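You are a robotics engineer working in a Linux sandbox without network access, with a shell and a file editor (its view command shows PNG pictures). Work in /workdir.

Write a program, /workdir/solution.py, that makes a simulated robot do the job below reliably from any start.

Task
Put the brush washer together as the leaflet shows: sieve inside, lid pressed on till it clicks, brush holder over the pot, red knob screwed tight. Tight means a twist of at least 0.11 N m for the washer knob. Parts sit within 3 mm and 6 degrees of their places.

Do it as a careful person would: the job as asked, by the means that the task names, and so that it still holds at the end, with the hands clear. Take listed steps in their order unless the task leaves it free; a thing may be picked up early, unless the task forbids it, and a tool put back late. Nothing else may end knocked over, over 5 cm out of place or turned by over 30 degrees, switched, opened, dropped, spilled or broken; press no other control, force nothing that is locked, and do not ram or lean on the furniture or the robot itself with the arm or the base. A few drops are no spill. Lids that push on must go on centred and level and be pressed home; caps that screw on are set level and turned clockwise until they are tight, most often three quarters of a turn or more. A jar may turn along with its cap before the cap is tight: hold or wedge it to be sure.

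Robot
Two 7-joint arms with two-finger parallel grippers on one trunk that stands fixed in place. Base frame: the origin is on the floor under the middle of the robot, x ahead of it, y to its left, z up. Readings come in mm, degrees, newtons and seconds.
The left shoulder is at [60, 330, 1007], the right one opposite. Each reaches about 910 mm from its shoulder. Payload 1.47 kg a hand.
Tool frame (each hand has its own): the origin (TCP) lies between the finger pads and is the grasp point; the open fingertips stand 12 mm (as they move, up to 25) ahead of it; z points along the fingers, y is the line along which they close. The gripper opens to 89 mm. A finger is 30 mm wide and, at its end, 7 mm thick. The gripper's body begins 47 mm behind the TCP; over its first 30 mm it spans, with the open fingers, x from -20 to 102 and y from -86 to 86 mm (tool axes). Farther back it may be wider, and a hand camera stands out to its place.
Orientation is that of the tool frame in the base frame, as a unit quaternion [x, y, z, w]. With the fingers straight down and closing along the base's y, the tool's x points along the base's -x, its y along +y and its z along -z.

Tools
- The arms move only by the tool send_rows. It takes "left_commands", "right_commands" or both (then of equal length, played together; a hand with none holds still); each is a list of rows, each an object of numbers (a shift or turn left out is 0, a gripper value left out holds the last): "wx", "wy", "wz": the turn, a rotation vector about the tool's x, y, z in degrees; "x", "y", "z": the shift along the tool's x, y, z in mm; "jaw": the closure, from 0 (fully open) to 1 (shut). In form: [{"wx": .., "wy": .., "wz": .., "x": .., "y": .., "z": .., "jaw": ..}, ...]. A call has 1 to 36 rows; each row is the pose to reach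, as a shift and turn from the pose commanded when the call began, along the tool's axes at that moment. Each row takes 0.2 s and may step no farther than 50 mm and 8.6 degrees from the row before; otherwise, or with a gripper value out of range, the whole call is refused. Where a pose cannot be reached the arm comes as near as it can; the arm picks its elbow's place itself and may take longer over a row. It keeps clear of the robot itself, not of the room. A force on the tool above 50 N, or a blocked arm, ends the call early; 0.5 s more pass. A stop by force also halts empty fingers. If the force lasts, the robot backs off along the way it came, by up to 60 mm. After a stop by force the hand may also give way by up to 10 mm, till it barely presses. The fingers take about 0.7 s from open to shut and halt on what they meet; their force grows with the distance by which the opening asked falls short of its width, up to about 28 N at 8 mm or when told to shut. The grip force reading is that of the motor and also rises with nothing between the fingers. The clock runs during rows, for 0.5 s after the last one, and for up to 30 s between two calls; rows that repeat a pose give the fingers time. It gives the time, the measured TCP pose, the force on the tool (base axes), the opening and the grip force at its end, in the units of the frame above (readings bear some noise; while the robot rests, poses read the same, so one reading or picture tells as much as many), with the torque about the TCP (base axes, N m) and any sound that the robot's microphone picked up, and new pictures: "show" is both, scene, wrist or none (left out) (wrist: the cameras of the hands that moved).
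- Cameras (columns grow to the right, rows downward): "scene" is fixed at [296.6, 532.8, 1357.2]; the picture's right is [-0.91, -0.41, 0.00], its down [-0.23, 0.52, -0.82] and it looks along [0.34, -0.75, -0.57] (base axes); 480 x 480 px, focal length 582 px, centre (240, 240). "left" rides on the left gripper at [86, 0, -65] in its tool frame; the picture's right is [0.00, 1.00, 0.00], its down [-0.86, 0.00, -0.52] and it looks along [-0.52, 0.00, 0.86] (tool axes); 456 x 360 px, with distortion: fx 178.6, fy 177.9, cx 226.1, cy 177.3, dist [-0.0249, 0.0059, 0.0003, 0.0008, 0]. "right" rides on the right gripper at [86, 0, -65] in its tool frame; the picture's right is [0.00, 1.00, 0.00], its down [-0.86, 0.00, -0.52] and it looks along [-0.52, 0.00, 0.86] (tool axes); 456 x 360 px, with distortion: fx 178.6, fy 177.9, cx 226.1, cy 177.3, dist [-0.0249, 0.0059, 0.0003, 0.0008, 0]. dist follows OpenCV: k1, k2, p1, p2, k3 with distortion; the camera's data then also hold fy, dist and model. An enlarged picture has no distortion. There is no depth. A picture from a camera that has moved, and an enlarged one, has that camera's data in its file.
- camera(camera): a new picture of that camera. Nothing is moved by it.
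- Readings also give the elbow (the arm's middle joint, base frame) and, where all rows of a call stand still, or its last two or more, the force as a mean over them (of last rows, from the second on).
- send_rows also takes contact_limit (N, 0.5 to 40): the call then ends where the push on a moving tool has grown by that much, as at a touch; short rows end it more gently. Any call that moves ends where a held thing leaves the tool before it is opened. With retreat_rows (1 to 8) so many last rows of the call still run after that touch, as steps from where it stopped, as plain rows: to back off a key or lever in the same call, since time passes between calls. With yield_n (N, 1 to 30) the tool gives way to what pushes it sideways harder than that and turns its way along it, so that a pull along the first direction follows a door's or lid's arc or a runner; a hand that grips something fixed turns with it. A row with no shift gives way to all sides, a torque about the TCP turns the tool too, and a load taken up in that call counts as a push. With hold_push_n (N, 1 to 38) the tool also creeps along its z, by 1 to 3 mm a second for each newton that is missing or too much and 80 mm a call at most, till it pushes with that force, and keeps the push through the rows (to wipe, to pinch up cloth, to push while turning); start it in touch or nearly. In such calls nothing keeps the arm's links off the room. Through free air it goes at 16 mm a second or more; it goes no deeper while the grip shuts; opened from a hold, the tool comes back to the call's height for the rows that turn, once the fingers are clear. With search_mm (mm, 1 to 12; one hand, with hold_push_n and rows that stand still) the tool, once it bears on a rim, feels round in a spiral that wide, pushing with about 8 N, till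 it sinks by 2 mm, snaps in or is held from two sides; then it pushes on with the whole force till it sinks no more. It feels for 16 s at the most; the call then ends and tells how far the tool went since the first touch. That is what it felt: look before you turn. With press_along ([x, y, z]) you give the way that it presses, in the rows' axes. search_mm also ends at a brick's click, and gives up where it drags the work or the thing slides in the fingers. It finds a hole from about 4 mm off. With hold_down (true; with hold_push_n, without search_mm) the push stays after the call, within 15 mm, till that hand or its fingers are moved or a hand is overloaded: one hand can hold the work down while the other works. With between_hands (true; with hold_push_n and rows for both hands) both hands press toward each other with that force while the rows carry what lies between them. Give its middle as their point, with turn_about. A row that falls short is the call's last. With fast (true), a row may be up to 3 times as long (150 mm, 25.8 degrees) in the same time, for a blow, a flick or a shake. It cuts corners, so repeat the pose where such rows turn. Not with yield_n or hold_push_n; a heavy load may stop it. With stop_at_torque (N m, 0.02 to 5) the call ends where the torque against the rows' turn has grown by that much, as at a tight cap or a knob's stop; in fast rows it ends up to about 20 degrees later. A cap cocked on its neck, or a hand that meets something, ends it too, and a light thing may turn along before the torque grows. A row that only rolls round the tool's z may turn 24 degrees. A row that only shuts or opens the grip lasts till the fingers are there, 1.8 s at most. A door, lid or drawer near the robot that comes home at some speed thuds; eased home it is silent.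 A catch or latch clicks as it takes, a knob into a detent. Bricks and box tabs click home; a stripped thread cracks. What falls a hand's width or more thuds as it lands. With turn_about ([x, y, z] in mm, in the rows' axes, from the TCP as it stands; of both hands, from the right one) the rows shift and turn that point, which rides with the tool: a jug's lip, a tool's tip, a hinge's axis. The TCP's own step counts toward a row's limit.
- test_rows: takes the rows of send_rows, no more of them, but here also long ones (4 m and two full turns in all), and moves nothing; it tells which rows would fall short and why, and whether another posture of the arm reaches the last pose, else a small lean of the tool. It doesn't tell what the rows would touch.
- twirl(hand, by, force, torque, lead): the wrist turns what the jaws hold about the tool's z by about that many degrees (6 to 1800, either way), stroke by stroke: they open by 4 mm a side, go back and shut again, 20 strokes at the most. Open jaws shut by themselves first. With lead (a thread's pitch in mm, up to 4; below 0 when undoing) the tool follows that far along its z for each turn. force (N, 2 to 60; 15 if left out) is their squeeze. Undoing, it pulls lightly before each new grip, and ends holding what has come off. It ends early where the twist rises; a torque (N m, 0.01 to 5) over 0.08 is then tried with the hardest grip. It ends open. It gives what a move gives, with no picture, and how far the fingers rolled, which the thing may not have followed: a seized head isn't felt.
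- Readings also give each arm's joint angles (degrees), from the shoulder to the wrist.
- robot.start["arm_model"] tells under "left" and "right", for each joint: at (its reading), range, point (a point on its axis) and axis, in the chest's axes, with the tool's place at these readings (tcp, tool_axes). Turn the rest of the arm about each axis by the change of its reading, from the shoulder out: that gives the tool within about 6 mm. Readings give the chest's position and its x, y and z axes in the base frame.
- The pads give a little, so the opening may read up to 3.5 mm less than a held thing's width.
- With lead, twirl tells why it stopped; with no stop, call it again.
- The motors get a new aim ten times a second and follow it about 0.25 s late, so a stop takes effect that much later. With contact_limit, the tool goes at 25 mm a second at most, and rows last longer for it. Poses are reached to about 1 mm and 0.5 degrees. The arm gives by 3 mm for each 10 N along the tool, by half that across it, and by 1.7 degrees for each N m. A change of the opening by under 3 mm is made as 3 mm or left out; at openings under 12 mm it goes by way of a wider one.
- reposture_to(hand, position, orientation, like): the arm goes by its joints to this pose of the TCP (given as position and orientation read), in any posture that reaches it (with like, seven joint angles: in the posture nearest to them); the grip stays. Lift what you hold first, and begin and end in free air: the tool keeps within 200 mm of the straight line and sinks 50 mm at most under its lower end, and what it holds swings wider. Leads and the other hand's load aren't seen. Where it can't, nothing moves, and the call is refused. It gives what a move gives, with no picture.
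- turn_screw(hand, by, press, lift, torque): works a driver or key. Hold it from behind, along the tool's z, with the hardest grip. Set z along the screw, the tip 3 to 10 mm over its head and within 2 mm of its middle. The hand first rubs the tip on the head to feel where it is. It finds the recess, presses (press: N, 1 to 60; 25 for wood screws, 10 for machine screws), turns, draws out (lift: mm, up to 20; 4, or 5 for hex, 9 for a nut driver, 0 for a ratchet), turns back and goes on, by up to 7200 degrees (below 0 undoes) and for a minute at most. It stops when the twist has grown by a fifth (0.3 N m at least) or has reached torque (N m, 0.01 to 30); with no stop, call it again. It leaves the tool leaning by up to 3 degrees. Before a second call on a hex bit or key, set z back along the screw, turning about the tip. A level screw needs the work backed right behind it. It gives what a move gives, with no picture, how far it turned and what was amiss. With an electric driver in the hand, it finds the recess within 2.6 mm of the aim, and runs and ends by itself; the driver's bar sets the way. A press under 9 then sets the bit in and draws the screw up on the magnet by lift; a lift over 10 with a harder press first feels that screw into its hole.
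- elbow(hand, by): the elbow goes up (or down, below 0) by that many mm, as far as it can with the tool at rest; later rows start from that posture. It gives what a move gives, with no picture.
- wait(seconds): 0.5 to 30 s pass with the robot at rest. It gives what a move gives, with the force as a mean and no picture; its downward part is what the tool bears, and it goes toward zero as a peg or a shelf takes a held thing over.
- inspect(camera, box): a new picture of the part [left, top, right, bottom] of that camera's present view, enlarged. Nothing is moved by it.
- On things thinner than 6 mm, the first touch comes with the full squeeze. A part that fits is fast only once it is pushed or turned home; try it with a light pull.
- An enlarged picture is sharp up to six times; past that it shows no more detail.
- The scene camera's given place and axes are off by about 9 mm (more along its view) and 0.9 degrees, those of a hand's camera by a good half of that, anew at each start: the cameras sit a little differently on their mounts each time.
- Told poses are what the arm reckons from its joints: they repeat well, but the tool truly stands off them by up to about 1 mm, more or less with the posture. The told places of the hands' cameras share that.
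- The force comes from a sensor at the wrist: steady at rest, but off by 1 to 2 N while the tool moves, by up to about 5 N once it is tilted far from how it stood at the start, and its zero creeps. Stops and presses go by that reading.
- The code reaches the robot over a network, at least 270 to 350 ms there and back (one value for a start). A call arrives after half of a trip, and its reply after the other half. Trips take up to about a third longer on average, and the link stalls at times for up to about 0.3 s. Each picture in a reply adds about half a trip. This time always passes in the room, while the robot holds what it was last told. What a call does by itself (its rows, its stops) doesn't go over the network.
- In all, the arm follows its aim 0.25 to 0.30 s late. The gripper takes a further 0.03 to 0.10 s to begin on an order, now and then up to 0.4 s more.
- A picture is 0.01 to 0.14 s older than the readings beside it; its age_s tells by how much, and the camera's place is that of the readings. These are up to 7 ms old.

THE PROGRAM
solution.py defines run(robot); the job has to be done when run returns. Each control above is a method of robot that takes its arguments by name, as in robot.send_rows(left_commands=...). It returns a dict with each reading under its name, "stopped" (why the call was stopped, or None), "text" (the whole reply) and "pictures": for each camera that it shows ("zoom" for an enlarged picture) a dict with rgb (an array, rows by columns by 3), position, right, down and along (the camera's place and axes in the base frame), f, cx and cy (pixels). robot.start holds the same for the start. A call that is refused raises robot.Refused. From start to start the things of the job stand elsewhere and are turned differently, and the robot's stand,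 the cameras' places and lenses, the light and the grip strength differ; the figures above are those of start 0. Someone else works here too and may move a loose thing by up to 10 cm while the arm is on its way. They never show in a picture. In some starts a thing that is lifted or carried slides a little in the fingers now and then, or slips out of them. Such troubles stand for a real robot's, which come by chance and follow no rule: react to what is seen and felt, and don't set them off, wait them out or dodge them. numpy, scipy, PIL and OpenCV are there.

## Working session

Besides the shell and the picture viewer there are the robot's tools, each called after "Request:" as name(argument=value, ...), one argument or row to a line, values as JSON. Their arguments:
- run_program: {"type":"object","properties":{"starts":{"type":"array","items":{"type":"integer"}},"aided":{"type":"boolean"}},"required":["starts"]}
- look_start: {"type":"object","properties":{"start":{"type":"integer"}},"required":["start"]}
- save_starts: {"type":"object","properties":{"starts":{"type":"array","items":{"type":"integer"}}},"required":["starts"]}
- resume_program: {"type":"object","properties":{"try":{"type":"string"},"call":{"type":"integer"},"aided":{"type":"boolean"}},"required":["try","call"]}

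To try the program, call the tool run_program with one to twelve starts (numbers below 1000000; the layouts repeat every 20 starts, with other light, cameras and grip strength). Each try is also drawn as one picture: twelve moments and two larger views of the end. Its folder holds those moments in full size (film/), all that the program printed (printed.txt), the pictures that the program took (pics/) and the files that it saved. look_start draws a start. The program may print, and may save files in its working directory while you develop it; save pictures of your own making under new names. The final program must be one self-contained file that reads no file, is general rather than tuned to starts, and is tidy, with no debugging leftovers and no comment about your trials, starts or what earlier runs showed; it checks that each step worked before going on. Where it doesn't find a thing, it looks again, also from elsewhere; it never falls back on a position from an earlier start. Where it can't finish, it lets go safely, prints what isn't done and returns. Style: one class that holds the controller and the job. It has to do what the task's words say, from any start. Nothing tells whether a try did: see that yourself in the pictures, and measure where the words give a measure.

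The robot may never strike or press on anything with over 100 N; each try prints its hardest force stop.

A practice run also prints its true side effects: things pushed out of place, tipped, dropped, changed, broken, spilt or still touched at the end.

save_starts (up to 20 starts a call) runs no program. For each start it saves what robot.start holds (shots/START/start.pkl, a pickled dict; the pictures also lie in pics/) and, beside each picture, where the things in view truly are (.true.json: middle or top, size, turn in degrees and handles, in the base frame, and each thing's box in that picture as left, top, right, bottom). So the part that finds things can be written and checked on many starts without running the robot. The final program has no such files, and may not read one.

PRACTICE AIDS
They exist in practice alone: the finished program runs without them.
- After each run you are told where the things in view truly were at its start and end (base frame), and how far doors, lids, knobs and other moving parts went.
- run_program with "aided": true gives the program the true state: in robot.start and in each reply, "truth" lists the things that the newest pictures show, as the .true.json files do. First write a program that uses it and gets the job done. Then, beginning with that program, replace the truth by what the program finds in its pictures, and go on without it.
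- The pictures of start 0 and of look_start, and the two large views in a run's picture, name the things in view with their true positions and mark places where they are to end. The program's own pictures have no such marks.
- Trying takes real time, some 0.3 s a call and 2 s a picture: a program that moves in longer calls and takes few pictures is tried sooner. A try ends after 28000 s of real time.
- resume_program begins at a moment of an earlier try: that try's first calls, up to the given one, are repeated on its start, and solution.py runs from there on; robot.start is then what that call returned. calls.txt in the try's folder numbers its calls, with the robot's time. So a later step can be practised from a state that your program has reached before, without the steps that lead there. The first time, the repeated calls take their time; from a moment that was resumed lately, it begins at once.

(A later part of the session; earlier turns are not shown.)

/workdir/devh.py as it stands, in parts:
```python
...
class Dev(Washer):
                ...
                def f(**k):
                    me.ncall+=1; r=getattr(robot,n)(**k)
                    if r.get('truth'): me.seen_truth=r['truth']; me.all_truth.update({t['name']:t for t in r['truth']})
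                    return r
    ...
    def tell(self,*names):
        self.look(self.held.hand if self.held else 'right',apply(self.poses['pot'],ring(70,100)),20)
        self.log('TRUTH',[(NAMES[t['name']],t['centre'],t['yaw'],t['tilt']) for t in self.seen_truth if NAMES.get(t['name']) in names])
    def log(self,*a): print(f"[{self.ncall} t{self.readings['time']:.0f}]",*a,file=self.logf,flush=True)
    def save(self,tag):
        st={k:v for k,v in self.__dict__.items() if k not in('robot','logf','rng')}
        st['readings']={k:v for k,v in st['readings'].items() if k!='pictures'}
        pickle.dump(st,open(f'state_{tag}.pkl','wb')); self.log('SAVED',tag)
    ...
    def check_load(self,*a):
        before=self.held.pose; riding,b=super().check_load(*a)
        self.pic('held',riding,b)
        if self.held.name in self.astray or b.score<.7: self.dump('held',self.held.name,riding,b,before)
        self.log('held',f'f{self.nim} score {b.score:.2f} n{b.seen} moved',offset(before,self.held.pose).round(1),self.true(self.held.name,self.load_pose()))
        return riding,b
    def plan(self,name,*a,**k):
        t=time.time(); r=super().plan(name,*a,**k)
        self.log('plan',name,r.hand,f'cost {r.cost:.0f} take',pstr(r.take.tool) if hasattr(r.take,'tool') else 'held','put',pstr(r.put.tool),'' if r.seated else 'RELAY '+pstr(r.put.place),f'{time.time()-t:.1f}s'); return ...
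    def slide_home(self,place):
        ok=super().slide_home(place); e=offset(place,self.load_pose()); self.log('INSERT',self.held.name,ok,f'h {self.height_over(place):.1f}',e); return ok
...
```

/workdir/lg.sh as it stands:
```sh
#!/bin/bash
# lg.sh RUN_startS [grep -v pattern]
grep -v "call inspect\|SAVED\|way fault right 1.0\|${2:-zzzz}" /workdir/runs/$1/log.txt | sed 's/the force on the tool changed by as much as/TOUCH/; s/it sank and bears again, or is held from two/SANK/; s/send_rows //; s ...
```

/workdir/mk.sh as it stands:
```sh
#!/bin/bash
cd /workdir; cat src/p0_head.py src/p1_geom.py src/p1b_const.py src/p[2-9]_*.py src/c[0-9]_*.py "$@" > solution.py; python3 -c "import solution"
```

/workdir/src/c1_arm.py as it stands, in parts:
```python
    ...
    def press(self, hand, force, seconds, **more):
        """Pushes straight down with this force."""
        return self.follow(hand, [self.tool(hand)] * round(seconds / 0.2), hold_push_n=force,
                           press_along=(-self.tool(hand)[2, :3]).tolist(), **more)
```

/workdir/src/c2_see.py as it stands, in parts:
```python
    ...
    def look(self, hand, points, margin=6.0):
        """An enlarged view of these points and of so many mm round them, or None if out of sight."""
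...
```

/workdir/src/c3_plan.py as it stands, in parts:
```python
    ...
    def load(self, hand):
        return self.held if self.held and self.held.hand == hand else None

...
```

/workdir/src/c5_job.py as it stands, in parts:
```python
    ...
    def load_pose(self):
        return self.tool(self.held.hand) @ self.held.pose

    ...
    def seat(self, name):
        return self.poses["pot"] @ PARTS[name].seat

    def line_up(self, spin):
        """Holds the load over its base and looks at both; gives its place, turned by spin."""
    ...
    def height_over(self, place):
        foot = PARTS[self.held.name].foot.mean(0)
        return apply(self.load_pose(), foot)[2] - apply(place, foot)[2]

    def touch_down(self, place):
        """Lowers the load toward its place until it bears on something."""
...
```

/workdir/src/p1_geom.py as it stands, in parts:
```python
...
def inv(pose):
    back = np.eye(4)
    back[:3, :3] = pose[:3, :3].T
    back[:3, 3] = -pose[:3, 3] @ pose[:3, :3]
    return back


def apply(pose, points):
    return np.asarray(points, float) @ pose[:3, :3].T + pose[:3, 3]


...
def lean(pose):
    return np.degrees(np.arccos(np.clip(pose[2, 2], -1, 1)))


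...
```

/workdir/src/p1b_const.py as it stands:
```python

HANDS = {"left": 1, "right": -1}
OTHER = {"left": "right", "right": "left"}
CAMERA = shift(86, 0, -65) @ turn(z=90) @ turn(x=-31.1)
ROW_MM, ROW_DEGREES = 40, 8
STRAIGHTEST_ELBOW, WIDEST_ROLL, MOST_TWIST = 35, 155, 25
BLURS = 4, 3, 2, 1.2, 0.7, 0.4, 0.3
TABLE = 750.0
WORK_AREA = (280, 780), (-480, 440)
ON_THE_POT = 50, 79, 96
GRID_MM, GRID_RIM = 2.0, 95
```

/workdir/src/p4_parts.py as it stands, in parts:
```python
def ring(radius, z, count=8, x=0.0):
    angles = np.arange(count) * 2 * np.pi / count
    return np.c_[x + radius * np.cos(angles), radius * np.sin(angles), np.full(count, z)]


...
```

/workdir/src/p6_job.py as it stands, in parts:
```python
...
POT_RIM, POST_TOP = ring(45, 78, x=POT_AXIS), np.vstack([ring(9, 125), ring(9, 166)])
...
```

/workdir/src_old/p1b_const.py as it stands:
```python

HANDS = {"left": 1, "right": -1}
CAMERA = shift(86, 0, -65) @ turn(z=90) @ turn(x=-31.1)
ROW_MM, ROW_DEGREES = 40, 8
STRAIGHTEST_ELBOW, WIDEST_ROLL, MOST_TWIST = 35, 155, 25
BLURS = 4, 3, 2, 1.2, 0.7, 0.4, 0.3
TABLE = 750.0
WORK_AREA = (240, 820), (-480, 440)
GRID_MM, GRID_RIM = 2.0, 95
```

Request:
run_program(
  starts=[100,101,105,107],
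  aided=true,
)

```text
start 100: the program ran to its end; ended at 1166 s after 435 calls; force stops 0; side effects: none; picture: runs/025_start100/film.png
truly, at the start (base frame, mm): brush washer pot middle [640.0, -224.0, 789.0], turned 2.0 degrees; washer sieve middle [662.0, 52.0, 800.0], turned -86.0 degrees; washer post middle [657.0, 140.0, 839.0], turned -86.0 degrees; brush holder middle [556.0, 93.0, 762.0], turned -86.0 degrees; splash lid middle [597.0, -57.0, 770.0], turned -86.0 degrees; washer knob middle [692.0, -58.0, 763.0], turned -86.0 degrees; washer parts board middle [625.0, 37.0, 765.0], turned -86.0 degrees; brush washer leaflet middle [861.0, -184.0, 883.0], turned -90.0 degrees
truly, at the end (base frame, mm): brush washer pot middle [634.0, -227.0, 789.0], turned 2.0 degrees; washer sieve middle [619.0, -228.0, 803.0], turned -114.0 degrees; washer post middle [688.0, -226.0, 841.0], turned -88.0 degrees; brush holder middle [636.0, -231.0, 903.0], turned -1.0 degrees; splash lid middle [618.0, -228.0, 832.0], turned -135.0 degrees; washer knob middle [687.0, -226.0, 917.0], turned -105.0 degrees
truly, parts that move: water mister trigger turns from 0 (shut) to 20 (open) degrees: -0 at the start, -0 to -0 on the way, -0 at the end
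Done: the brush washer is put together.

start 101: the program ran to its end; ended at 1084 s after 394 calls; force stops 0; side effects: none; picture: runs/025_start101/film.png
truly, at the start (base frame, mm): brush washer pot middle [458.0, -201.0, 789.0], turned 3.0 degrees; washer sieve middle [459.0, 77.0, 800.0], turned -87.0 degrees; washer post middle [457.0, 165.0, 839.0], turned -87.0 degrees; brush holder middle [339.0, 154.0, 762.0], turned -78.0 degrees; splash lid middle [391.0, -31.0, 770.0], turned -87.0 degrees; washer knob middle [387.0, 214.0, 760.0], turned -169.0 degrees; washer parts board middle [421.0, 63.0, 765.0], turned -87.0 degrees; wide 26 mm flat paintbrush middle [594.0, 180.0, 756.0], turned 87.0 degrees; 6 mm round paintbrush middle [643.0, 205.0, 754.0], turned 89.0 degrees; plastic cup middle [734.0, 139.0, 786.0], turned -120.0 degrees; water mister trigger middle [820.0, 11.0, 930.0], turned to -0.0 degrees (shut 0.0, open 20.0); brush washer leaflet middle [664.0, -179.0, 883.0], turned -95.0 degrees; eraser middle [720.0, 270.0, 756.0], turned -20.0 degrees; pencil middle [663.0, 371.0, 753.0], turned -22.0 degrees
truly, at the end (base frame, mm): brush washer pot middle [458.0, -201.0, 789.0], turned 3.0 degrees; washer sieve middle [442.0, -202.0, 803.0], turned 128.0 degrees; washer post middle [511.0, -199.0, 841.0], turned 93.0 degrees; brush holder middle [460.0, -206.0, 903.0], turned 1.0 degrees; splash lid middle [442.0, -202.0, 832.0], turned -116.0 degrees; washer knob middle [510.0, -199.0, 917.0], turned 118.0 degrees; jar lid middle [610.0, 675.0, 809.0], turned -16.0 degrees; ochre paint jar middle [610.0, 675.0, 781.0], turned -16.0 degrees; plastic plate middle [670.0, 500.0, 756.0], turned -90.0 degrees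; pencil middle [663.0, 371.0, 753.0], turned -22.0 degrees
truly, parts that move: water mister trigger turns from 0 (shut) to 20 (open) degrees: -0 at the start, -0 to -0 on the way, -0 at the end
Done: the brush washer is put together.

start 105: the program ran to its end; ended at 881 s after 319 calls; force stops 0; side effects: none; picture: runs/025_start105/film.png
truly, at the start (base frame, mm): brush washer pot middle [541.0, -283.0, 789.0], turned 109.0 degrees; washer sieve middle [480.0, 85.0, 800.0], turned 23.0 degrees; washer post middle [586.0, 139.0, 839.0], turned -90.0 degrees; brush holder middle [576.0, 181.0, 762.0], turned -179.0 degrees; splash lid middle [484.0, -76.0, 770.0], turned -144.0 degrees; washer knob middle [593.0, -103.0, 763.0], turned -83.0 degrees; washer parts board middle [546.0, 39.0, 765.0], turned -90.0 degrees; brush washer leaflet middle [765.0, -223.0, 883.0], turned -91.0 degrees
truly, at the end (base frame, mm): brush washer pot middle [533.0, -283.0, 789.0], turned 110.0 degrees; washer sieve middle [538.0, -298.0, 803.0], turned -11.0 degrees; washer post middle [515.0, -233.0, 841.0], turned 20.0 degrees; brush holder middle [537.0, -279.0, 903.0], turned 108.0 degrees; splash lid middle [538.0, -298.0, 832.0], turned -163.0 degrees; washer knob middle [515.0, -234.0, 917.0], turned -128.0 degrees
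Done: the brush washer is put together.

start 107: the program ran to its end; ended at 2041 s after 689 calls; force stops 0; side effects: bw post on the floor; picture: runs/025_start107/film.png
truly, at the start (base frame, mm): brush washer pot middle [483.0, -277.0, 789.0], turned -150.0 degrees; washer sieve middle [516.0, 33.0, 800.0], turned -91.0 degrees; washer post middle [520.0, 121.0, 839.0], turned -91.0 degrees; brush holder middle [415.0, 84.0, 762.0], turned -91.0 degrees; splash lid middle [440.0, -69.0, 770.0], turned -91.0 degrees; washer knob middle [469.0, 107.0, 763.0], turned -65.0 degrees; washer parts board middle [477.0, 22.0, 765.0], turned -91.0 degrees; brush washer leaflet middle [716.0, -250.0, 883.0], turned -94.0 degrees; wide 26 mm flat paintbrush middle [644.0, 130.0, 756.0], turned 87.0 degrees; 6 mm round paintbrush middle [693.0, 155.0, 754.0], turned 89.0 degrees
truly, at the end (base frame, mm): brush washer pot middle [483.0, -277.0, 789.0], turned -150.0 degrees; washer sieve middle [497.0, -268.0, 803.0], turned -107.0 degrees; washer post middle [163.0, 215.0, 6.0], turned 72.0 degrees; brush holder middle [401.0, 85.0, 762.0], turned -103.0 degrees; splash lid middle [497.0, -269.0, 832.0], turned -106.0 degrees; washer knob middle [466.0, 108.0, 763.0], turned -65.0 degrees; jar lid middle [660.0, 625.0, 809.0], turned -16.0 degrees; ochre paint jar middle [660.0, 625.0, 781.0], turned -16.0 degrees
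truly, parts that move: water mister trigger turns from 0 (shut) to 20 (open) degrees: -0 at the start, -0 to -0 on the way, -0 at the end
```

```bash
cd /workdir; python3 sm.py 025 | grep -v "has slipped\|call .*thud\|call wait" | cut -c1-140
```

```text
025_start100
   [63 t119] SNAP lid False h 5.8 [ 0.11 0.09 5.84 -0.03 0.05 -0.09]
   [93 t186] held 0.89 [0.8, 0.2, 4.3, -0.2, 1.9, -0.0]
   [94 t190] DROP post 2 652.6,12.0,796.7 y-175.5 l1.6
   [127 t285] DROP post 3 663.6,89.5,963.3 y-57.4 l90.2
   [160 t383] DROP post 19 697.5,-249.9,847.1 y-72.3 l16.9
   [201 t502] INSERT post False h 30.9 [-0.24 -3.24 30.86 -0.37 -1.32 0.44]
   [212 t532] INSERT post False h 39.3 [-0.28 0.54 39.27 0.74 -0.05 2.43]
   [223 t554] INSERT post False h 32.4 [ 0.95 -0.79 32.37 1. 1.12 0.36]
   [224 t556] SETBACK the post won't go in
   [241 t588] INSERT post False h 31.3 [ 0.27 0.22 31.34 1.09 1.4 0.65]
   [252 t616] INSERT post False h 35.4 [ 0.72 -3.97 35.43 0.91 -0.31 1.38]
   [263 t639] INSERT post False h 32.8 [ 0.13 -0.57 32.82 0.46 1.36 0.43]
   [264 t640] SETBACK the post won't go in
   [271 t643] plan post right cost 12 take held put 656.9,110.1,876.4 y-86.1 l136.6 RELAY 655.2,138.7,756.0 y-86.1 l0.0 0.0s
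   [284 t679] recognise post f52 s0.89 l90.6/5 ERR -58.81  40.89 -87.82
   [288 t697] pin post f54 s0.25 l91.5/5 ERR -104.65   39.7   -79.6 
   [288 t697] SETBACK the post is not where it was
   [298 t712] recognise post NONE 10s
   [303 t737] recognise post f56 s0.71 l98.1/5 ERR  62.52 -75.65 -74.65
   ...
   [326 t800] recognise post NONE 3s
   [396 t941] held 0.72 [-0.8, -0.2, 2.3, 0.1, 3.4, 0.1]
   [435 t1165] END ['sieve', 'lid', 'post', 'holder', 'knob'] True
025_start101
   [79 t138] DROP post 9 465.7,-171.5,864.4 y-178.0 l0.4
   [94 t158] recognise post NONE 12s
   [99 t188] plan post right cost 51 take 517.5,-99.3,777.0 y105.7 l179.9 put 478.4,15.5,789.4 y30.0 l180.0 RELAY 495.7,25.5,768.8 y3
   [103 t215] plan post right cost 51 take 517.4,-98.7,776.5 y105.3 l179.8 put 478.4,15.5,789.4 y30.0 l180.0 RELAY 495.7,25.5,768.8 y
   [110 t247] DROP post 6 504.5,-13.7,863.9 y56.4 l89.4
   [130 t292] plan post right cost 41 take 517.8,-116.3,782.7 y119.3 l173.2 put 437.0,-10.1,791.8 y30.0 l170.0 RELAY 497.7,25.0,768.8
   [134 t317] plan post right cost 40 take 517.1,-116.2,782.6 y119.2 l172.5 put 437.0,-10.1,791.8 y30.0 l170.0 RELAY 497.7,25.0,768.8
   [141 t347] DROP post 8 499.0,16.6,847.3 y-99.7 l92.7
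   [175 t438] held 0.87 [0.7, -0.4, -4.0, 0.0, 1.7, -0.2]
   [180 t462] INSERT post False h 39.2 [-0.22 0.1 39.2 -0.75 -0.04 -0.15]
   [191 t496] INSERT post False h 40.4 [ 1.56 0.7 40.36 -0.3 0.43 1.23]
   [202 t530] INSERT post False h 40.6 [-0.6 0.02 40.63 -0.34 -0.29 -1.55]
   [203 t531] SETBACK the post won't go in
   [207 t533] recognise pot NONE 1s
   [207 t533] plan post right cost 2 take held put 417.2,-21.6,793.9 y30.0 l163.5 RELAY 497.4,24.8,768.8 y30.0 l90.0 0.0s
   [209 t538] held 0.93 [1.1, 0.3, 3.5, -0.1, -1.1, 0.1]
   ...
   [334 t820] held 0.93 [0.9, -0.3, 3.2, 0.1, 4.6, 0.1]
   [349 t845] pin knob f77 s0.35 l0.0/28 ERR -0.94 -0.18 -2.89
   [394 t1084] END ['sieve', 'lid', 'post', 'holder', 'knob'] True
025_start105
   [28 t50] held 0.79 [-0.0, -0.5, 5.4, 0.4, 0.3, -0.0]
   [63 t120] SNAP lid False h 6.9 [-0.25 -0.25 6.85 0.08 0.22 -0.04]
   [94 t191] DROP post 4 572.7,-52.0,802.9 y-7.4 l0.9
   [133 t310] INSERT post False h 39.0 [ 2.87 0.31 38.99 -0.6 -0.26 2.51]
   [144 t339] INSERT post False h 39.3 [ 0.79 1.04 39.25 -0.63 -0.25 0.35]
   [155 t368] INSERT post False h 39.5 [ 1.25 0.08 39.46 -0.27 -0.47 0.33]
   [156 t369] SETBACK the post won't go in
   [162 t376] DROP post 5 559.9,-241.6,871.8 y75.2 l37.8
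   [194 t464] DROP post 2 552.2,-2.7,786.5 y104.8 l71.1
   [319 t881] END ['sieve', 'lid', 'post', 'holder', 'knob'] True
025_start107
   [82 t160] DROP post 1 494.0,18.3,800.8 y-91.2 l0.8
   [96 t177] recognise post f18 s0.55 l97.2/90 ERR  180.17 -237.06  753.76
   [101 t210] recognise post NONE 3s
   [105 t218] recognise post f21 s0.67 l95.2/90 ERR  409.97 -202.4   756.8 
   [111 t242] pin post f23 s0.53 l90.3/90 ERR  408.42 -253.03  749.29
   [116 t261] SETBACK the fingers missed the post
   [126 t276] recognise post f24 s0.65 l112.1/90 ERR  409.86 -182.6   768.81
   [132 t305] recognise post f26 s0.66 l91.1/90 ERR  415.94 -186.54  752.95
   [132 t305] SETBACK no way to move the post
   [141 t339] recognise post f27 s0.69 l74.9/90 ERR  441.37 -518.47  769.64
   [146 t365] recognise post NONE 6s
   [150 t377] recognise post NONE 6s
   [154 t386] recognise post f31 s0.60 l94.3/90 ERR  412.06 -171.05  771.91
   [161 t413] pin post f33 s0.53 l90.7/90 ERR  412.67 -143.89  754.66
   [166 t433] SETBACK the fingers missed the post
   [176 t450] recognise post f34 s0.54 l90.2/90 ERR  180.04 -248.09  756.76
   [181 t478] recognise post NONE 5s
   [185 t488] recognise post f37 s0.73 l87.6/90 ERR  415.99 -132.07  753.26
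   [185 t488] SETBACK no way to move the post
   [195 t521] recognise post f38 s0.52 l89.8/90 ERR  414.86 -249.95  755.77
   ...
   [682 t2015] pin post f138 s0.41 l90.8/90 ERR 412.17 -99.8  754.7 
   [687 t2035] SETBACK the fingers missed the post
   [689 t2040] END ['sieve', 'lid'] False
```

```bash
cd /workdir; W=175 ./lg.sh 025_start105 'measure\|survey\|reposture' | awk -F'[][ ]' '$2>112 && $2<157'; echo;  W=175 ./lg.sh 025_start100 'measure\|survey\|reposture' | awk -F'[][ ]' '$2>184 && $2<225'
```

```text
[113 t241] recognise post f22 score 0.88 rank 0.74 567.8,20.1,761.4 y-6.7 l89.5 ERR [1.25 1.3 0.12] yaw -3.7 tilt 90 6s
[113 t241] plan post right cost 75 take 559.5,-104.2,787.5 y86.1 l140.5 put 507.1,-212.4,882.8 y109.4 l130.0 6.0s
[117 t257] pin post f24 score 0.79 n256 566.7,19.7,762.1 y152.4 l89.8 moved [-0.4 -0. 0.3 -0.2 -0.4 0. ] ERR [0.56 0.87 0.38] yaw -24.6 tilt 90
[117 t257] plan post right cost 77 take 559.2,-105.2,786.2 y86.4 l139.2 put 507.1,-212.4,882.8 y109.4 l130.0 10.4s
[123 t276] held f25 score 0.89 n133 moved [-0.7 -0.5 0.1 0.2 -0.3 -0.2] ERR [0.83 0.56 0.95] yaw 14.7 tilt 90
[128 t285] held f26 score 0.85 n197 moved [ 0.1 -0.1 -1.4 -0.1 0.7 -0.1] ERR [0.75 1.26 1.65] yaw -0.3 tilt 1
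[128 t285] pin pot f27 score 0.91 n454 532.4,-285.1,749.9 y109.2 l0.0 moved [-0.7 1.4 -0.1 0. -0. -0.1] ERR [ 0.41 0.9 -0.1 ] yaw 0.2 tilt 0
[132 t292] call right TOUCH F [-1.5, -0.8, -0.5] at 506.7,-210.2,922.8 y109.7 l129.7 gap 11.9 h 41.2
[133 t310] call right ['the right went: [0.7, 1.0, -2.2]', 'push 8'] F [-3.7, -0.8, 8.1] at 507.3,-209.0,920.2 y112.2 l129.1 gap 11.9 h 38.9
[133 t310] INSERT post False h 39.0 [ 2.87 0.31 38.99 -0.6 -0.26 2.51]
[139 t314] held f28 score 0.89 n205 moved [-2. -1.1 -1.2 0.2 -0.2 -0.4] ERR [0.02 1.06 1.37] yaw 0.0 tilt 2
[139 t314] pin pot f29 score 0.89 n456 532.1,-285.3,749.9 y109.2 l0.0 moved [-0.3 -0.2 -0.1 0. 0. -0.1] ERR [ 0.14 0.72 -0.12] yaw 0.2 tilt 0
[143 t322] call right TOUCH F [-1.7, -0.6, -0.4] at 505.9,-210.1,920.7 y108.9 l130.0 gap 11.9 h 41.3
[144 t339] call right ['the right went: [0.1, 1.5, -2.4]', 'push 8'] F [-2.3, -1.7, 7.3] at 506.2,-208.0,918.2 y109.3 l129.3 gap 11.9 h 39.1
[144 t339] INSERT post False h 39.3 [ 0.79 1.04 39.25 -0.63 -0.25 0.35]
[150 t343] held f30 score 0.87 n202 moved [-2.8 0.4 0.2 -0.3 -1.1 0. ] ERR [0.06 0.7 1.01] yaw 0.5 tilt 3
[150 t343] pin pot f31 score 0.90 n456 532.4,-284.9,749.9 y109.2 l0.0 moved [ 0.3 0.3 -0.1 0. -0. 0.1] ERR [ 0.43 1.05 -0.14] yaw 0.2 tilt 0
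[154 t350] call right TOUCH F [-1.3, -0.9, 0.1] at 506.8,-210.7,919.2 y108.8 l131.1 gap 11.9 h 41.3
[155 t368] call right ['the right went: [-0.6, 0.4, -2.2]', 'push 8'] F [-1.5, -0.9, 5.2] at 506.5,-209.7,917.0 y109.0 l130.6 gap 11.9 h 39.3
[155 t368] INSERT post False h 39.5 [ 1.25 0.08 39.46 -0.27 -0.47 0.33]
[156 t369] SETBACK the post won't go in joints [32.8, 9.9, 3.2, 119.8, -49.6, 74.6, -49.9] [3.7, -34.0, -21.6, 129.8, -12.2, 82.3, -132.8]

[190 t473] held f37 score 0.87 n127 moved [ 0.4 1. -1.4 -0.5 2.8 0.5] ERR [-1.45 1.37 -3.06] yaw 38.4 tilt 90
[196 t484] held f38 score 0.92 n181 moved [-0.2 -0.9 0.7 0.3 -0.4 -0.4] ERR [0.01 4.02 1.86] yaw -0.4 tilt 3
[196 t484] pin pot f39 score 0.98 n370 633.9,-225.9,749.8 y1.4 l0.1 moved [ 1.5 2.3 -0.2 0. 0. 0.2] ERR [-0.04 1.11 -0.21] yaw -0.6 tilt 0
[200 t492] call right TOUCH F [-0.6, 0.2, 0.6] at 688.5,-253.3,925.8 y-87.7 l137.4 gap 12.0 h 41.0
[201 t502] call right SANK ['the right went: [-2.8, -1.6, -10.2]', 'push 8'] F [-0.4, -0.3, 0.6] at 685.6,-255.2,915.7 y-86.6 l138.0 gap 12.0 h 30.6
[201 t502] INSERT post False h 30.9 [-0.24 -3.24 30.86 -0.37 -1.32 0.44]
[207 t507] held f40 score 0.92 n180 moved [-1.4 -0.8 0.4 0.3 -0.6 -0.2] ERR [0.53 4.08 4.1 ] yaw 0.5 tilt 4
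[207 t507] pin pot f41 score 0.98 n368 634.7,-225.0,750.3 y1.3 l0.1 moved [ 0.7 0.8 0.3 0.1 -0. -0.1] ERR [0.63 1.93 0.26] yaw -0.7 tilt 0
[211 t514] call right TOUCH F [-0.5, -0.1, 0.2] at 689.3,-251.8,925.5 y-88.5 l137.9 gap 12.0 h 41.1
[212 t532] call right ['the right went: [0.2, -0.6, -1.8]', 'push 8'] F [-1.8, -0.2, 8.0] at 689.9,-253.1,923.8 y-86.1 l137.4 gap 12.0 h 39.6
[212 t532] INSERT post False h 39.3 [-0.28 0.54 39.27 0.74 -0.05 2.43]
[218 t537] held f42 score 0.90 n181 moved [-0.5 0.1 -2. -0. 0.5 0. ] ERR [-0.37 3.95 1.66] yaw 0.4 tilt 3
[218 t537] pin pot f43 score 0.98 n357 634.0,-225.6,749.9 y1.4 l0.1 moved [-0.7 -0.6 -0.1 0.1 0. 0. ] ERR [-0.02 1.35 -0.12] yaw -0.6 tilt 0
[222 t545] call right TOUCH F [-0.7, -0.3, 0.4] at 688.8,-252.6,923.9 y-88.7 l137.9 gap 12.0 h 41.3
[223 t554] call right SANK ['the right went: [3.0, -2.9, -9.5]', 'push 8'] F [-1.1, 0.7, 0.3] at 692.1,-255.7,914.2 y-89.3 l136.6 gap 12.0 h 32.2
[223 t554] INSERT post False h 32.4 [ 0.95 -0.79 32.37 1. 1.12 0.36]
[224 t556] SETBACK the post won't go in joints [-9.2, 40.0, 2.4, 73.0, 41.8, 79.5, 68.9] [-21.9, -30.8, -2.9, 130.2, -1.3, 80.2, -144.3]
```

```bash
cd /workdir; python3 - <<'E'
from PIL import Image
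a=[Image.open(f) for f in ['runs/025_start100/f038_held.jpg','runs/025_start105/f030_held.jpg']]
W=Image.new('RGB',(max(i.width for i in a),720))
for k,i in enumerate(a): W.paste(i,(0,360*k))
W.save('v/a.png')
E
```

```text
(no output)
```

View /workdir/v/a.png

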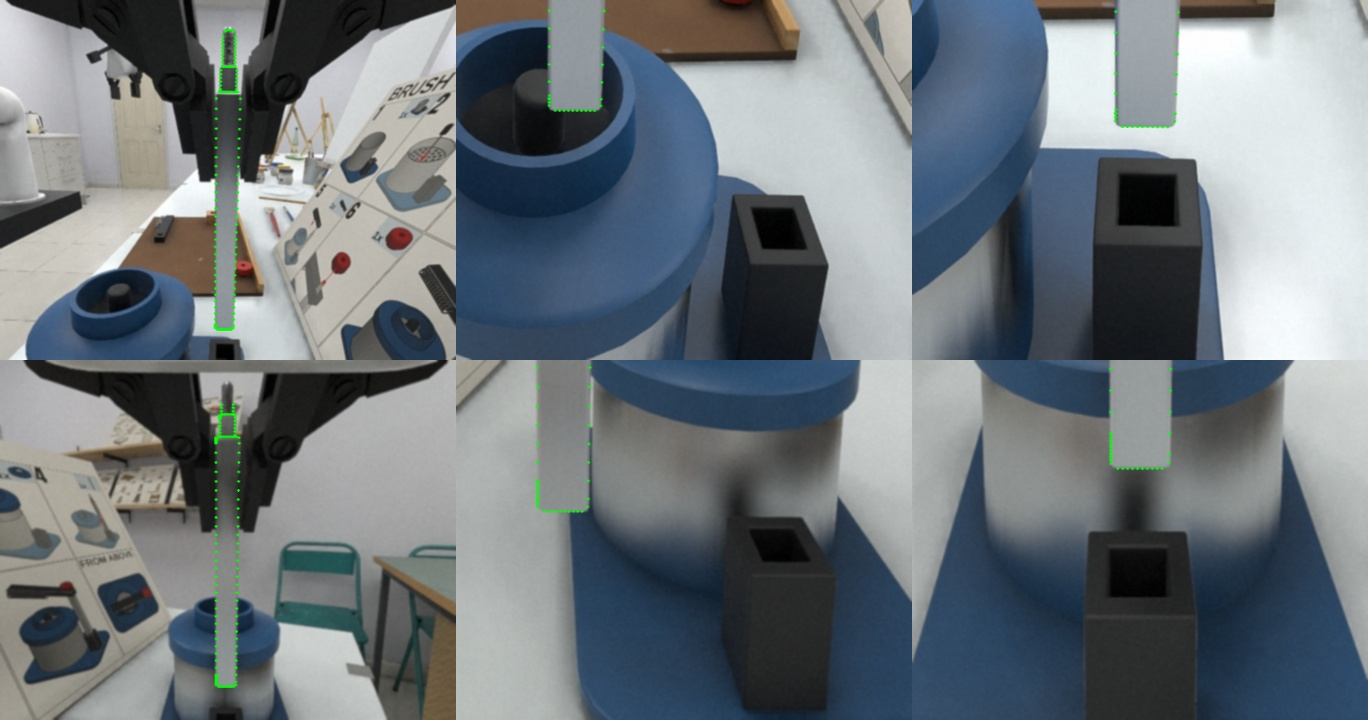

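```bash
cd /workdir; ls runs/025_start100/{rec,d03}* runs/025_start105/{rec,d02}* | tr '\n' ' '; cat > e9.py <<'E'
RESUME=None
import glob
def revive_state(robot,d,call):
    global RESUME
    RESUME=d+'/state_before_post.pkl'; w=Dev(robot)
    rec=sorted(f for f in glob.glob(d+'/rec*') if int(f.split('/rec')[1][:3])<call)[-1]
    w.poses=pickle.load(open(rec,'rb'))['poses']; w.poses.pop('post',None); w.astray.add('post')
    return w
def run(robot):
    d,call,dump=CASE
    d='/workdir/runs/'+d; w=revive_state(robot,d,call)
    g=pickle.load(open(d+'/'+dump,'rb')); w.held=Record(name='post',hand=g['hand'],pose=g['guess'],width=12,gap=12,setbacks=0); h=w.held.hand
    route=w.plan('post'); spin=inv(w.seat('post'))@route.put.place
    place=w.line_up(spin)
    for k in range(2):
        top=w.look(h,apply(w.load_pose(),POST_TOP),6); foot=w.look(h,apply(w.load_pose(),np.vstack([ring(9,0),ring(9,40)])),6)
        w.check_load([top,foot]); w.log('LEAN',lean(w.load_pose()))
    for k in range(1):
        w.touch_down(place); w.log('h',w.height_over(place)); w.tell('post')
        w.slide_home(place); w.tell('post')
        if 5<w.height_over(place)<37:
            w.press(h,10,3,yield_n=2); w.tell('post')
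CASE=('025_start100',190,'d038_held_post.pkl')
E
./mk.sh devh.py e9.py
```

```text
runs/025_start100/d030_fit_post.pkl runs/025_start100/d031_held_post.pkl runs/025_start100/d033_fit_post.pkl runs/025_start100/d035_fit_post.pkl runs/025_start100/d036_fit_post.pkl runs/025_start100/d037_held_post.pkl runs/025_start100/d038_held_post.pkl runs/025_start100/rec108_post.pkl runs/025_start100/rec113_post.pkl runs/025_start100/rec141_post.pkl runs/025_start100/rec147_post.pkl runs/025_start100/rec175_post.pkl runs/025_start100/rec180_post.pkl runs/025_start100/rec284_post.pkl runs/025_start100/rec298_post.pkl runs/025_start100/rec303_post.pkl runs/025_start100/rec322_post.pkl runs/025_start100/rec326_post.pkl runs/025_start105/d021_fit_post.pkl runs/025_start105/d023_fit_post.pkl runs/025_start105/d024_fit_post.pkl runs/025_start105/d025_held_post.pkl runs/025_start105/d026_held_post.pkl runs/025_start105/d028_held_post.pkl runs/025_start105/rec108_post.pkl runs/025_start105/rec113_post.pkl runs/025_start105/rec175_post.pkl runs/025_start105/rec180_post.pkl runs/025_start105/rec209_post.pkl runs/025_start105/rec215_post.pkl 
```

Request:
resume_program(
  try="025_start100",
  call=190,
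  aided=true,
)

```text
start 100: the program ran to its end; ended at 506 s after 21 calls; force stops 0; side effects: bw post is still touched; picture: runs/026_start100/film.png
truly, at the start (base frame, mm): brush washer pot middle [640.0, -224.0, 789.0], turned 2.0 degrees; washer sieve middle [662.0, 52.0, 800.0], turned -86.0 degrees; washer post middle [657.0, 140.0, 839.0], turned -86.0 degrees; brush holder middle [556.0, 93.0, 762.0], turned -86.0 degrees; splash lid middle [597.0, -57.0, 770.0], turned -86.0 degrees; washer knob middle [692.0, -58.0, 763.0], turned -86.0 degrees; washer parts board middle [625.0, 37.0, 765.0], turned -86.0 degrees; brush washer leaflet middle [861.0, -184.0, 883.0], turned -90.0 degrees
truly, at the end (base frame, mm): brush washer pot middle [634.0, -227.0, 789.0], turned 2.0 degrees; washer sieve middle [619.0, -228.0, 803.0], turned -114.0 degrees; washer post middle [689.0, -227.0, 841.0], turned -88.0 degrees; brush holder middle [556.0, 93.0, 762.0], turned -86.0 degrees; splash lid middle [618.0, -228.0, 832.0], turned -135.0 degrees; washer knob middle [711.0, -59.0, 763.0], turned -74.0 degrees; brush washer leaflet middle [865.0, -184.0, 883.0], turned -90.0 degrees; washer parts board middle [625.0, 38.0, 765.0], turned -86.0 degrees; measuring jug middle [1060.0, -220.0, 822.0], turned -90.0 degrees; water mister middle [1020.0, -20.0, 862.0], turned -90.0 degrees; water mister trigger middle [1020.0, 11.0, 930.0], turned to -0.0 degrees (shut 0.0, open 20.0)
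truly, parts that move: water mister trigger turns from 0 (shut) to 20 (open) degrees: -0 at the start, -0 to -0 on the way, -0 at the end
```

```bash
cd /workdir; W=190 ./lg.sh 026_start100; python3 - <<'E'
from PIL import Image
import glob
a=[Image.open(f) for f in sorted(glob.glob('runs/026_start100/f*_held.jpg'))[1:2]]
a[0].save('v/a.png')
E
```

```text
[317 t474] plan post right cost 15 take held put 686.7,-255.3,884.4 y-87.8 l137.2 0.0s
[320 t482] call reposture_to right F [-0.5, 0.1, -0.5] at 627.5,-276.4,1070.3 y-87.5 l137.3 gap 12.0 h 185.8
[323 t484] held f59 score 0.92 n181 moved [-0.3 -0.9 0.7 0.3 -0.4 -0.4] ERR [0.22 3.74 1.28] yaw -0.5 tilt 3
[323 t484] pin pot f60 score 0.97 n369 634.4,-226.1,749.9 y1.3 l0.1 moved [ 2. 2.1 -0.1 0. 0. 0. ] ERR [ 0.38 0.92 -0.15] yaw -0.7 tilt 0
[326 t484] held f61 score 0.92 n224 moved [-0.1 -0.1 0.6 0.1 -0.5 0.1] ERR [0.28 3.39 0.9 ] yaw -0.7 tilt 3
[326 t484] LEAN 1.1556665442373384
[329 t484] held f62 score 0.91 n224 moved [-0. -0. 0.1 0.1 -0.1 0.1] ERR [0.3 3.28 0.84] yaw -0.7 tilt 3
[329 t484] LEAN 1.2583853651521633
[333 t495] call right TOUCH F [-0.7, -0.3, -0.7] at 688.4,-252.7,925.2 y-88.1 l138.2 gap 12.0 h 39.5
[333 t495] h 39.718058294200546
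[334 t495] TRUTH [('post', [688.0, -228.0, 880.0], -88.0, 2)]
[335 t501] call right SANK ['the right went: [-0.7, 1.9, -12.9]', 'push 8'] F [-0.4, 0.3, -0.2] at 688.0,-250.5,897.3 y-88.3 l138.2 gap 12.0 h 11.6
[335 t501] INSERT post False h 11.8 [-0.76 1.68 11.82 0.01 -0.09 -0.11]
[336 t501] TRUTH [('post', [688.0, -227.0, 852.0], -89.0, 1)]
[337 t506] call right ['push 10'] F [-0.7, 0.7, 8.9] at 689.0,-250.0,886.4 y-88.1 l137.9 gap 12.0 h 0.9
[338 t506] TRUTH [('post', [689.0, -227.0, 841.0], -88.0, 1)]
```

View /workdir/v/a.png

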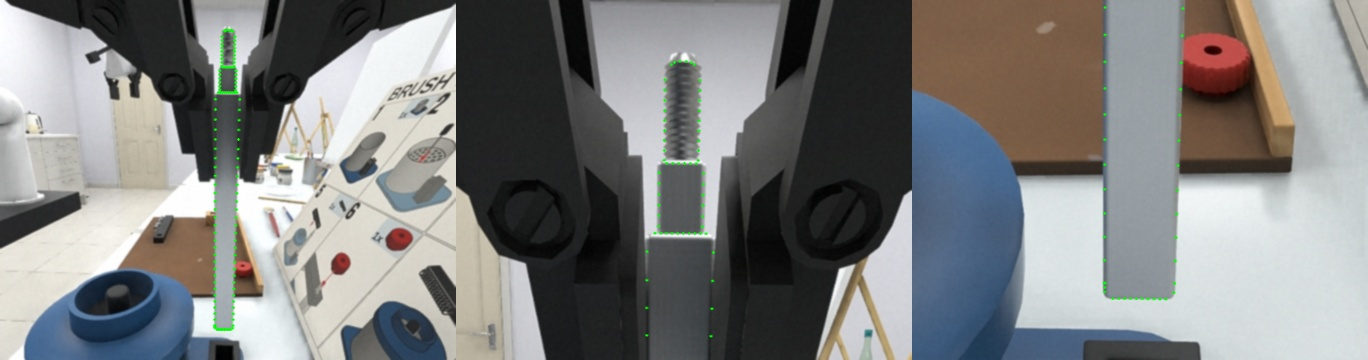

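```bash
cd /workdir; W=170 ./lg.sh 025_start100 'survey\|reposture' | awk -F'[][ ]' '$2>270 && $2<345'; echo;  W=170 ./lg.sh 025_start101 'measure\|survey\|reposture' | awk -F'[][ ]' '$2>206 && $2<232 || $2>340 && $2<372'
```

```text
[271 t643] plan post right cost 12 take held put 656.9,110.1,876.4 y-86.1 l136.6 RELAY 655.2,138.7,756.0 y-86.1 l0.0 0.0s
[273 t650] held f50 score 0.90 n131 moved [ 1.3 -0.3 -2. 0.1 1.3 -0.2] ERR [-1.36 4.88 2.09] yaw -0.0 tilt 3
[276 t664] call right TOUCH F [-0.4, 0.0, 0.7] at 657.1,109.8,877.5 y-85.8 l134.9 gap 12.0 h 0.5
[276 t664] INSERT post True h 2.5 [ 1.03 1. 2.47 0.35 -0.49 0.06]
[284 t679] measure post f51 score 0.33 n183 657.4,137.0,755.6 y-86.4 l0.4 moved [ 2.2 -1.8 -0.4 -0.2 -0.4 -0.4] ERR [-0.12 2.26 -0.41] yaw -0.4 tilt 5
[284 t679] recognise post f52 score 0.89 rank 0.58 515.4,169.5,752.1 y96.6 l90.6 ERR [-58.81 40.89 -87.82] yaw 2.6 tilt 5 4s
[284 t679] plan post left cost 151 take 610.4,176.8,786.3 y4.4 l159.4 put 687.5,-200.5,853.0 y-88.8 l110.0 8.4s
[288 t697] measure post f53 score 0.42 n148 475.2,160.5,774.7 y164.6 l100.3 moved [-40.2 -8.9 11.9 -12.8 8.5 3. ] ERR [-100.63 39.53 -79.14] yaw -19.4 tilt 5
[288 t697] pin post f54 score 0.25 n278 470.1,159.0,761.6 y12.1 l91.5 moved [-3.7 -1.9 -0.1 -0.3 1.5 1.4] ERR [-104.65 39.7 -79.6 ] yaw 8.1 tilt 5
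[288 t697] SETBACK the post is not where it was joints [-2.6, -32.7, -17.3, 129.8, -9.5, 81.5, -135.7] [13.1, 43.5, -0.3, 71.7, 6.3, 84.8, 15.6]
[298 t712] recognise post NONE 10s
[303 t737] measure post f55 score 0.56 n109 657.1,133.0,756.4 y-83.8 l1.8 moved [ 3.1 -2. 0.4 -1.5 0.9 2.2] ERR [1.44 5.24 0.35] yaw 2.2 tilt 5
[303 t737] recognise post f56 score 0.71 rank 0.57 713.6,136.3,776.1 y28.3 l98.1 ERR [ 62.52 -75.65 -74.65] yaw 24.3 tilt 5 3s
[303 t737] plan post right cost 153 take 717.4,83.5,796.9 y94.1 l131.9 put 628.2,133.2,812.8 y-176.0 l130.0 RELAY 654.1,135.0,763.0 y-176.0 l0.0 7.6s
[308 t759] measure post f57 score 0.35 n142 709.3,150.9,793.6 y61.6 l105.5 moved [-4.3 14.6 15.3 6.7 6.4 6.6] ERR [ 29.6 -65.91 -67.63] yaw -27.4 tilt 5
[308 t759] pin post f58 score 0.36 n102 705.4,155.4,755.8 y179.5 l90.0 moved [-5.6 1.1 -0. -0. -0. 2.4] ERR [ 27.45 -64.23 -83.22] yaw 0.5 tilt 5
[308 t759] SETBACK the post is not where it was joints [17.5, 66.4, 9.6, 44.6, 42.9, 61.3, -92.7] [-14.4, -31.2, -8.5, 130.1, -4.4, 80.9, -140.6]
[322 t790] measure post f59 score 0.32 n195 686.2,135.9,755.4 y-93.6 l2.0 moved [ 1.4 0.8 -0.6 1.7 1. -1.9] ERR [-5.31 -4.52 -0.65] yaw -2.6 tilt 5
[322 t790] recognise post NONE 3s
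[326 t800] measure post f60 score 0.38 n165 687.4,141.0,755.9 y-93.2 l0.2 moved [ 2.5 5.8 -0.1 0.1 -0.2 -1.5] ERR [-5.9 2.81 -0.12] yaw -2.2 tilt 5
[326 t800] recognise post NONE 3s
[330 t807] measure post f61 score 0.75 n24 687.5,139.2,756.0 y-91.7 l1.0 moved [ 2.7 4.1 -0. -0.4 0.9 0.1] ERR [-4.11 1.85 -0.02] yaw -0.7 tilt 5
[330 t807] plan post right cost 54 take 687.0,140.3,883.6 y-1.4 l150.9 put 684.9,-226.9,885.5 y1.3 l150.0 0.4s
[336 t821] measure post f62 score 0.95 n184 684.0,139.2,756.7 y-91.7 l5.3 moved [-3.5 -0. 0.7 0.7 4.3 -0. ] ERR [-1.4 0.8 0.32] yaw -0.7 tilt 5
[336 t821] pin post f63 score 0.81 n183 686.4,141.0,755.8 y-92.0 l4.5 moved [-5.3 2.2 0.1 0.9 4.4 -0.3] ERR [-0.33 1.67 -0.41] yaw -1.0 tilt 5
[336 t821] plan post right cost 55 take 692.3,138.7,883.5 y-1.8 l145.3 put 684.1,-226.9,885.0 y1.3 l140.0 0.3s
[342 t833] held f64 score 0.84 n81 moved [-0.4 -1.2 1.5 0.2 0.4 0.3] ERR [-1.27 1.49 -0.94] yaw -0.8 tilt 5

[207 t533] recognise pot NONE 1s
[207 t533] plan post right cost 2 take held put 417.2,-21.6,793.9 y30.0 l163.5 RELAY 497.4,24.8,768.8 y30.0 l90.0 0.0s
[209 t538] held f41 score 0.93 n123 moved [ 1.1 0.3 3.5 -0.1 -1.1 0.1] ERR [ 0.6 -0.74 0.58] yaw 10.5 tilt 89
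[211 t545] call right TOUCH F [-0.2, 0.0, 0.4] at 415.0,-22.7,788.1 y29.7 l162.6 gap 12.0 h 3.6
[217 t551] recognise post f43 score 0.83 rank 0.65 496.8,24.9,760.2 y129.1 l89.4 ERR [-0.31 -0.18 -0.94] yaw 9.1 tilt 90 5s
[217 t551] plan post left cost 80 take 388.6,-36.8,788.2 y-150.3 l140.6 put 487.1,-200.5,882.8 y2.2 l130.0 6.2s
[223 t578] pin post f45 score 0.75 n325 497.6,24.8,762.2 y-131.0 l90.4 moved [ 0.1 0.1 0.4 0.3 -0.3 -0. ] ERR [ 0.6 -0.5 -0.46] yaw 19.0 tilt 90
[223 t578] plan post left cost 78 take 389.2,-37.4,786.9 y-150.1 l139.6 put 487.1,-200.5,882.8 y2.2 l130.0 5.7s
[229 t596] held f46 score 0.94 n85 moved [ 0.2 -0.4 -0.9 0.1 0.1 -0.1] ERR [-0.54 -0.69 0.17] yaw -36.6 tilt 90
[345 t839] pin pot f74 score 0.85 n426 457.3,-200.2,750.0 y2.3 l0.0 moved [ 0.5 0.7 0. -0. 0. -0.1] ERR [-0.66 0.77 0.01] yaw -0.7 tilt 0
[345 t839] pin holder f75 score 0.76 n209 460.4,-199.8,892.1 y2.2 l7.3 moved [-0.7 0.3 -0.6 -0.3 -0.8 -0.1] ERR [-0.09 1.23 0.12] yaw -0.8 tilt 7
[345 t839] ASSEMBLY holder True [0.86 0.51 7.27]
[345 t839] plan knob right cost 0 take 388.3,214.3,782.1 y45.0 l175.8 put 511.4,-198.0,937.5 y2.3 l180.0 0.1s
[349 t845] pin knob f77 score 0.35 n214 386.1,213.8,750.1 y0.1 l0.0 moved [-1.2 -0.2 0.1 -0. 0. -0. ] ERR [-0.94 -0.18 -2.89] yaw 0.0 tilt 28
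[349 t845] plan knob right cost 21 take 385.1,224.9,781.3 y76.7 l167.3 put 511.4,-198.0,941.1 y17.3 l160.0 0.5s
[355 t857] held f78 score 0.67 n108 moved [0.1 0. 1. 0.1 2.6 0. ] ERR [ 0.45 -0.9 -0.28] yaw 0.0 tilt 28
[360 t864] held f79 score 0.72 n327 moved [-0.4 -0.1 0.3 0.4 0.2 0.1] ERR [-0.06 -0.73 -0.81] yaw 0.0 tilt 6
[360 t864] pin post f80 score 0.79 n67 511.1,-198.3,758.8 y-177.7 l0.3 moved [-1.1 -1.1 0.1 -0.1 -0.4 -0.1] ERR [-0.33 0.55 0.83] yaw -0.7 tilt 1
[364 t874] call right TOUCH F [0.1, -0.1, 1.3] at 512.4,-197.9,947.9 y17.8 l162.6 gap 26.4 h 5.6
[364 t874] INSERT knob True h 4.8 [ 0.44 -0.05 4.76 0. 0.19 0.26]
[370 t880] pin pot f81 score 0.91 n411 457.3,-200.2,750.0 y2.4 l0.1 moved [0. 0. 0. 0. 0.1 0.1] ERR [-0.63 0.75 0.01] yaw -0.6 tilt 0
[370 t880] pin knob f82 score 0.83 n206 510.3,-198.1,916.5 y-162.5 l3.1 moved [-1.1 -0.2 0.5 1.5 -2.7 0. ] ERR [-0.02 0.71 0.49] yaw 0.0 tilt 1
[370 t880] ASSEMBLY knob True [1.09 6.5 3.09]
```

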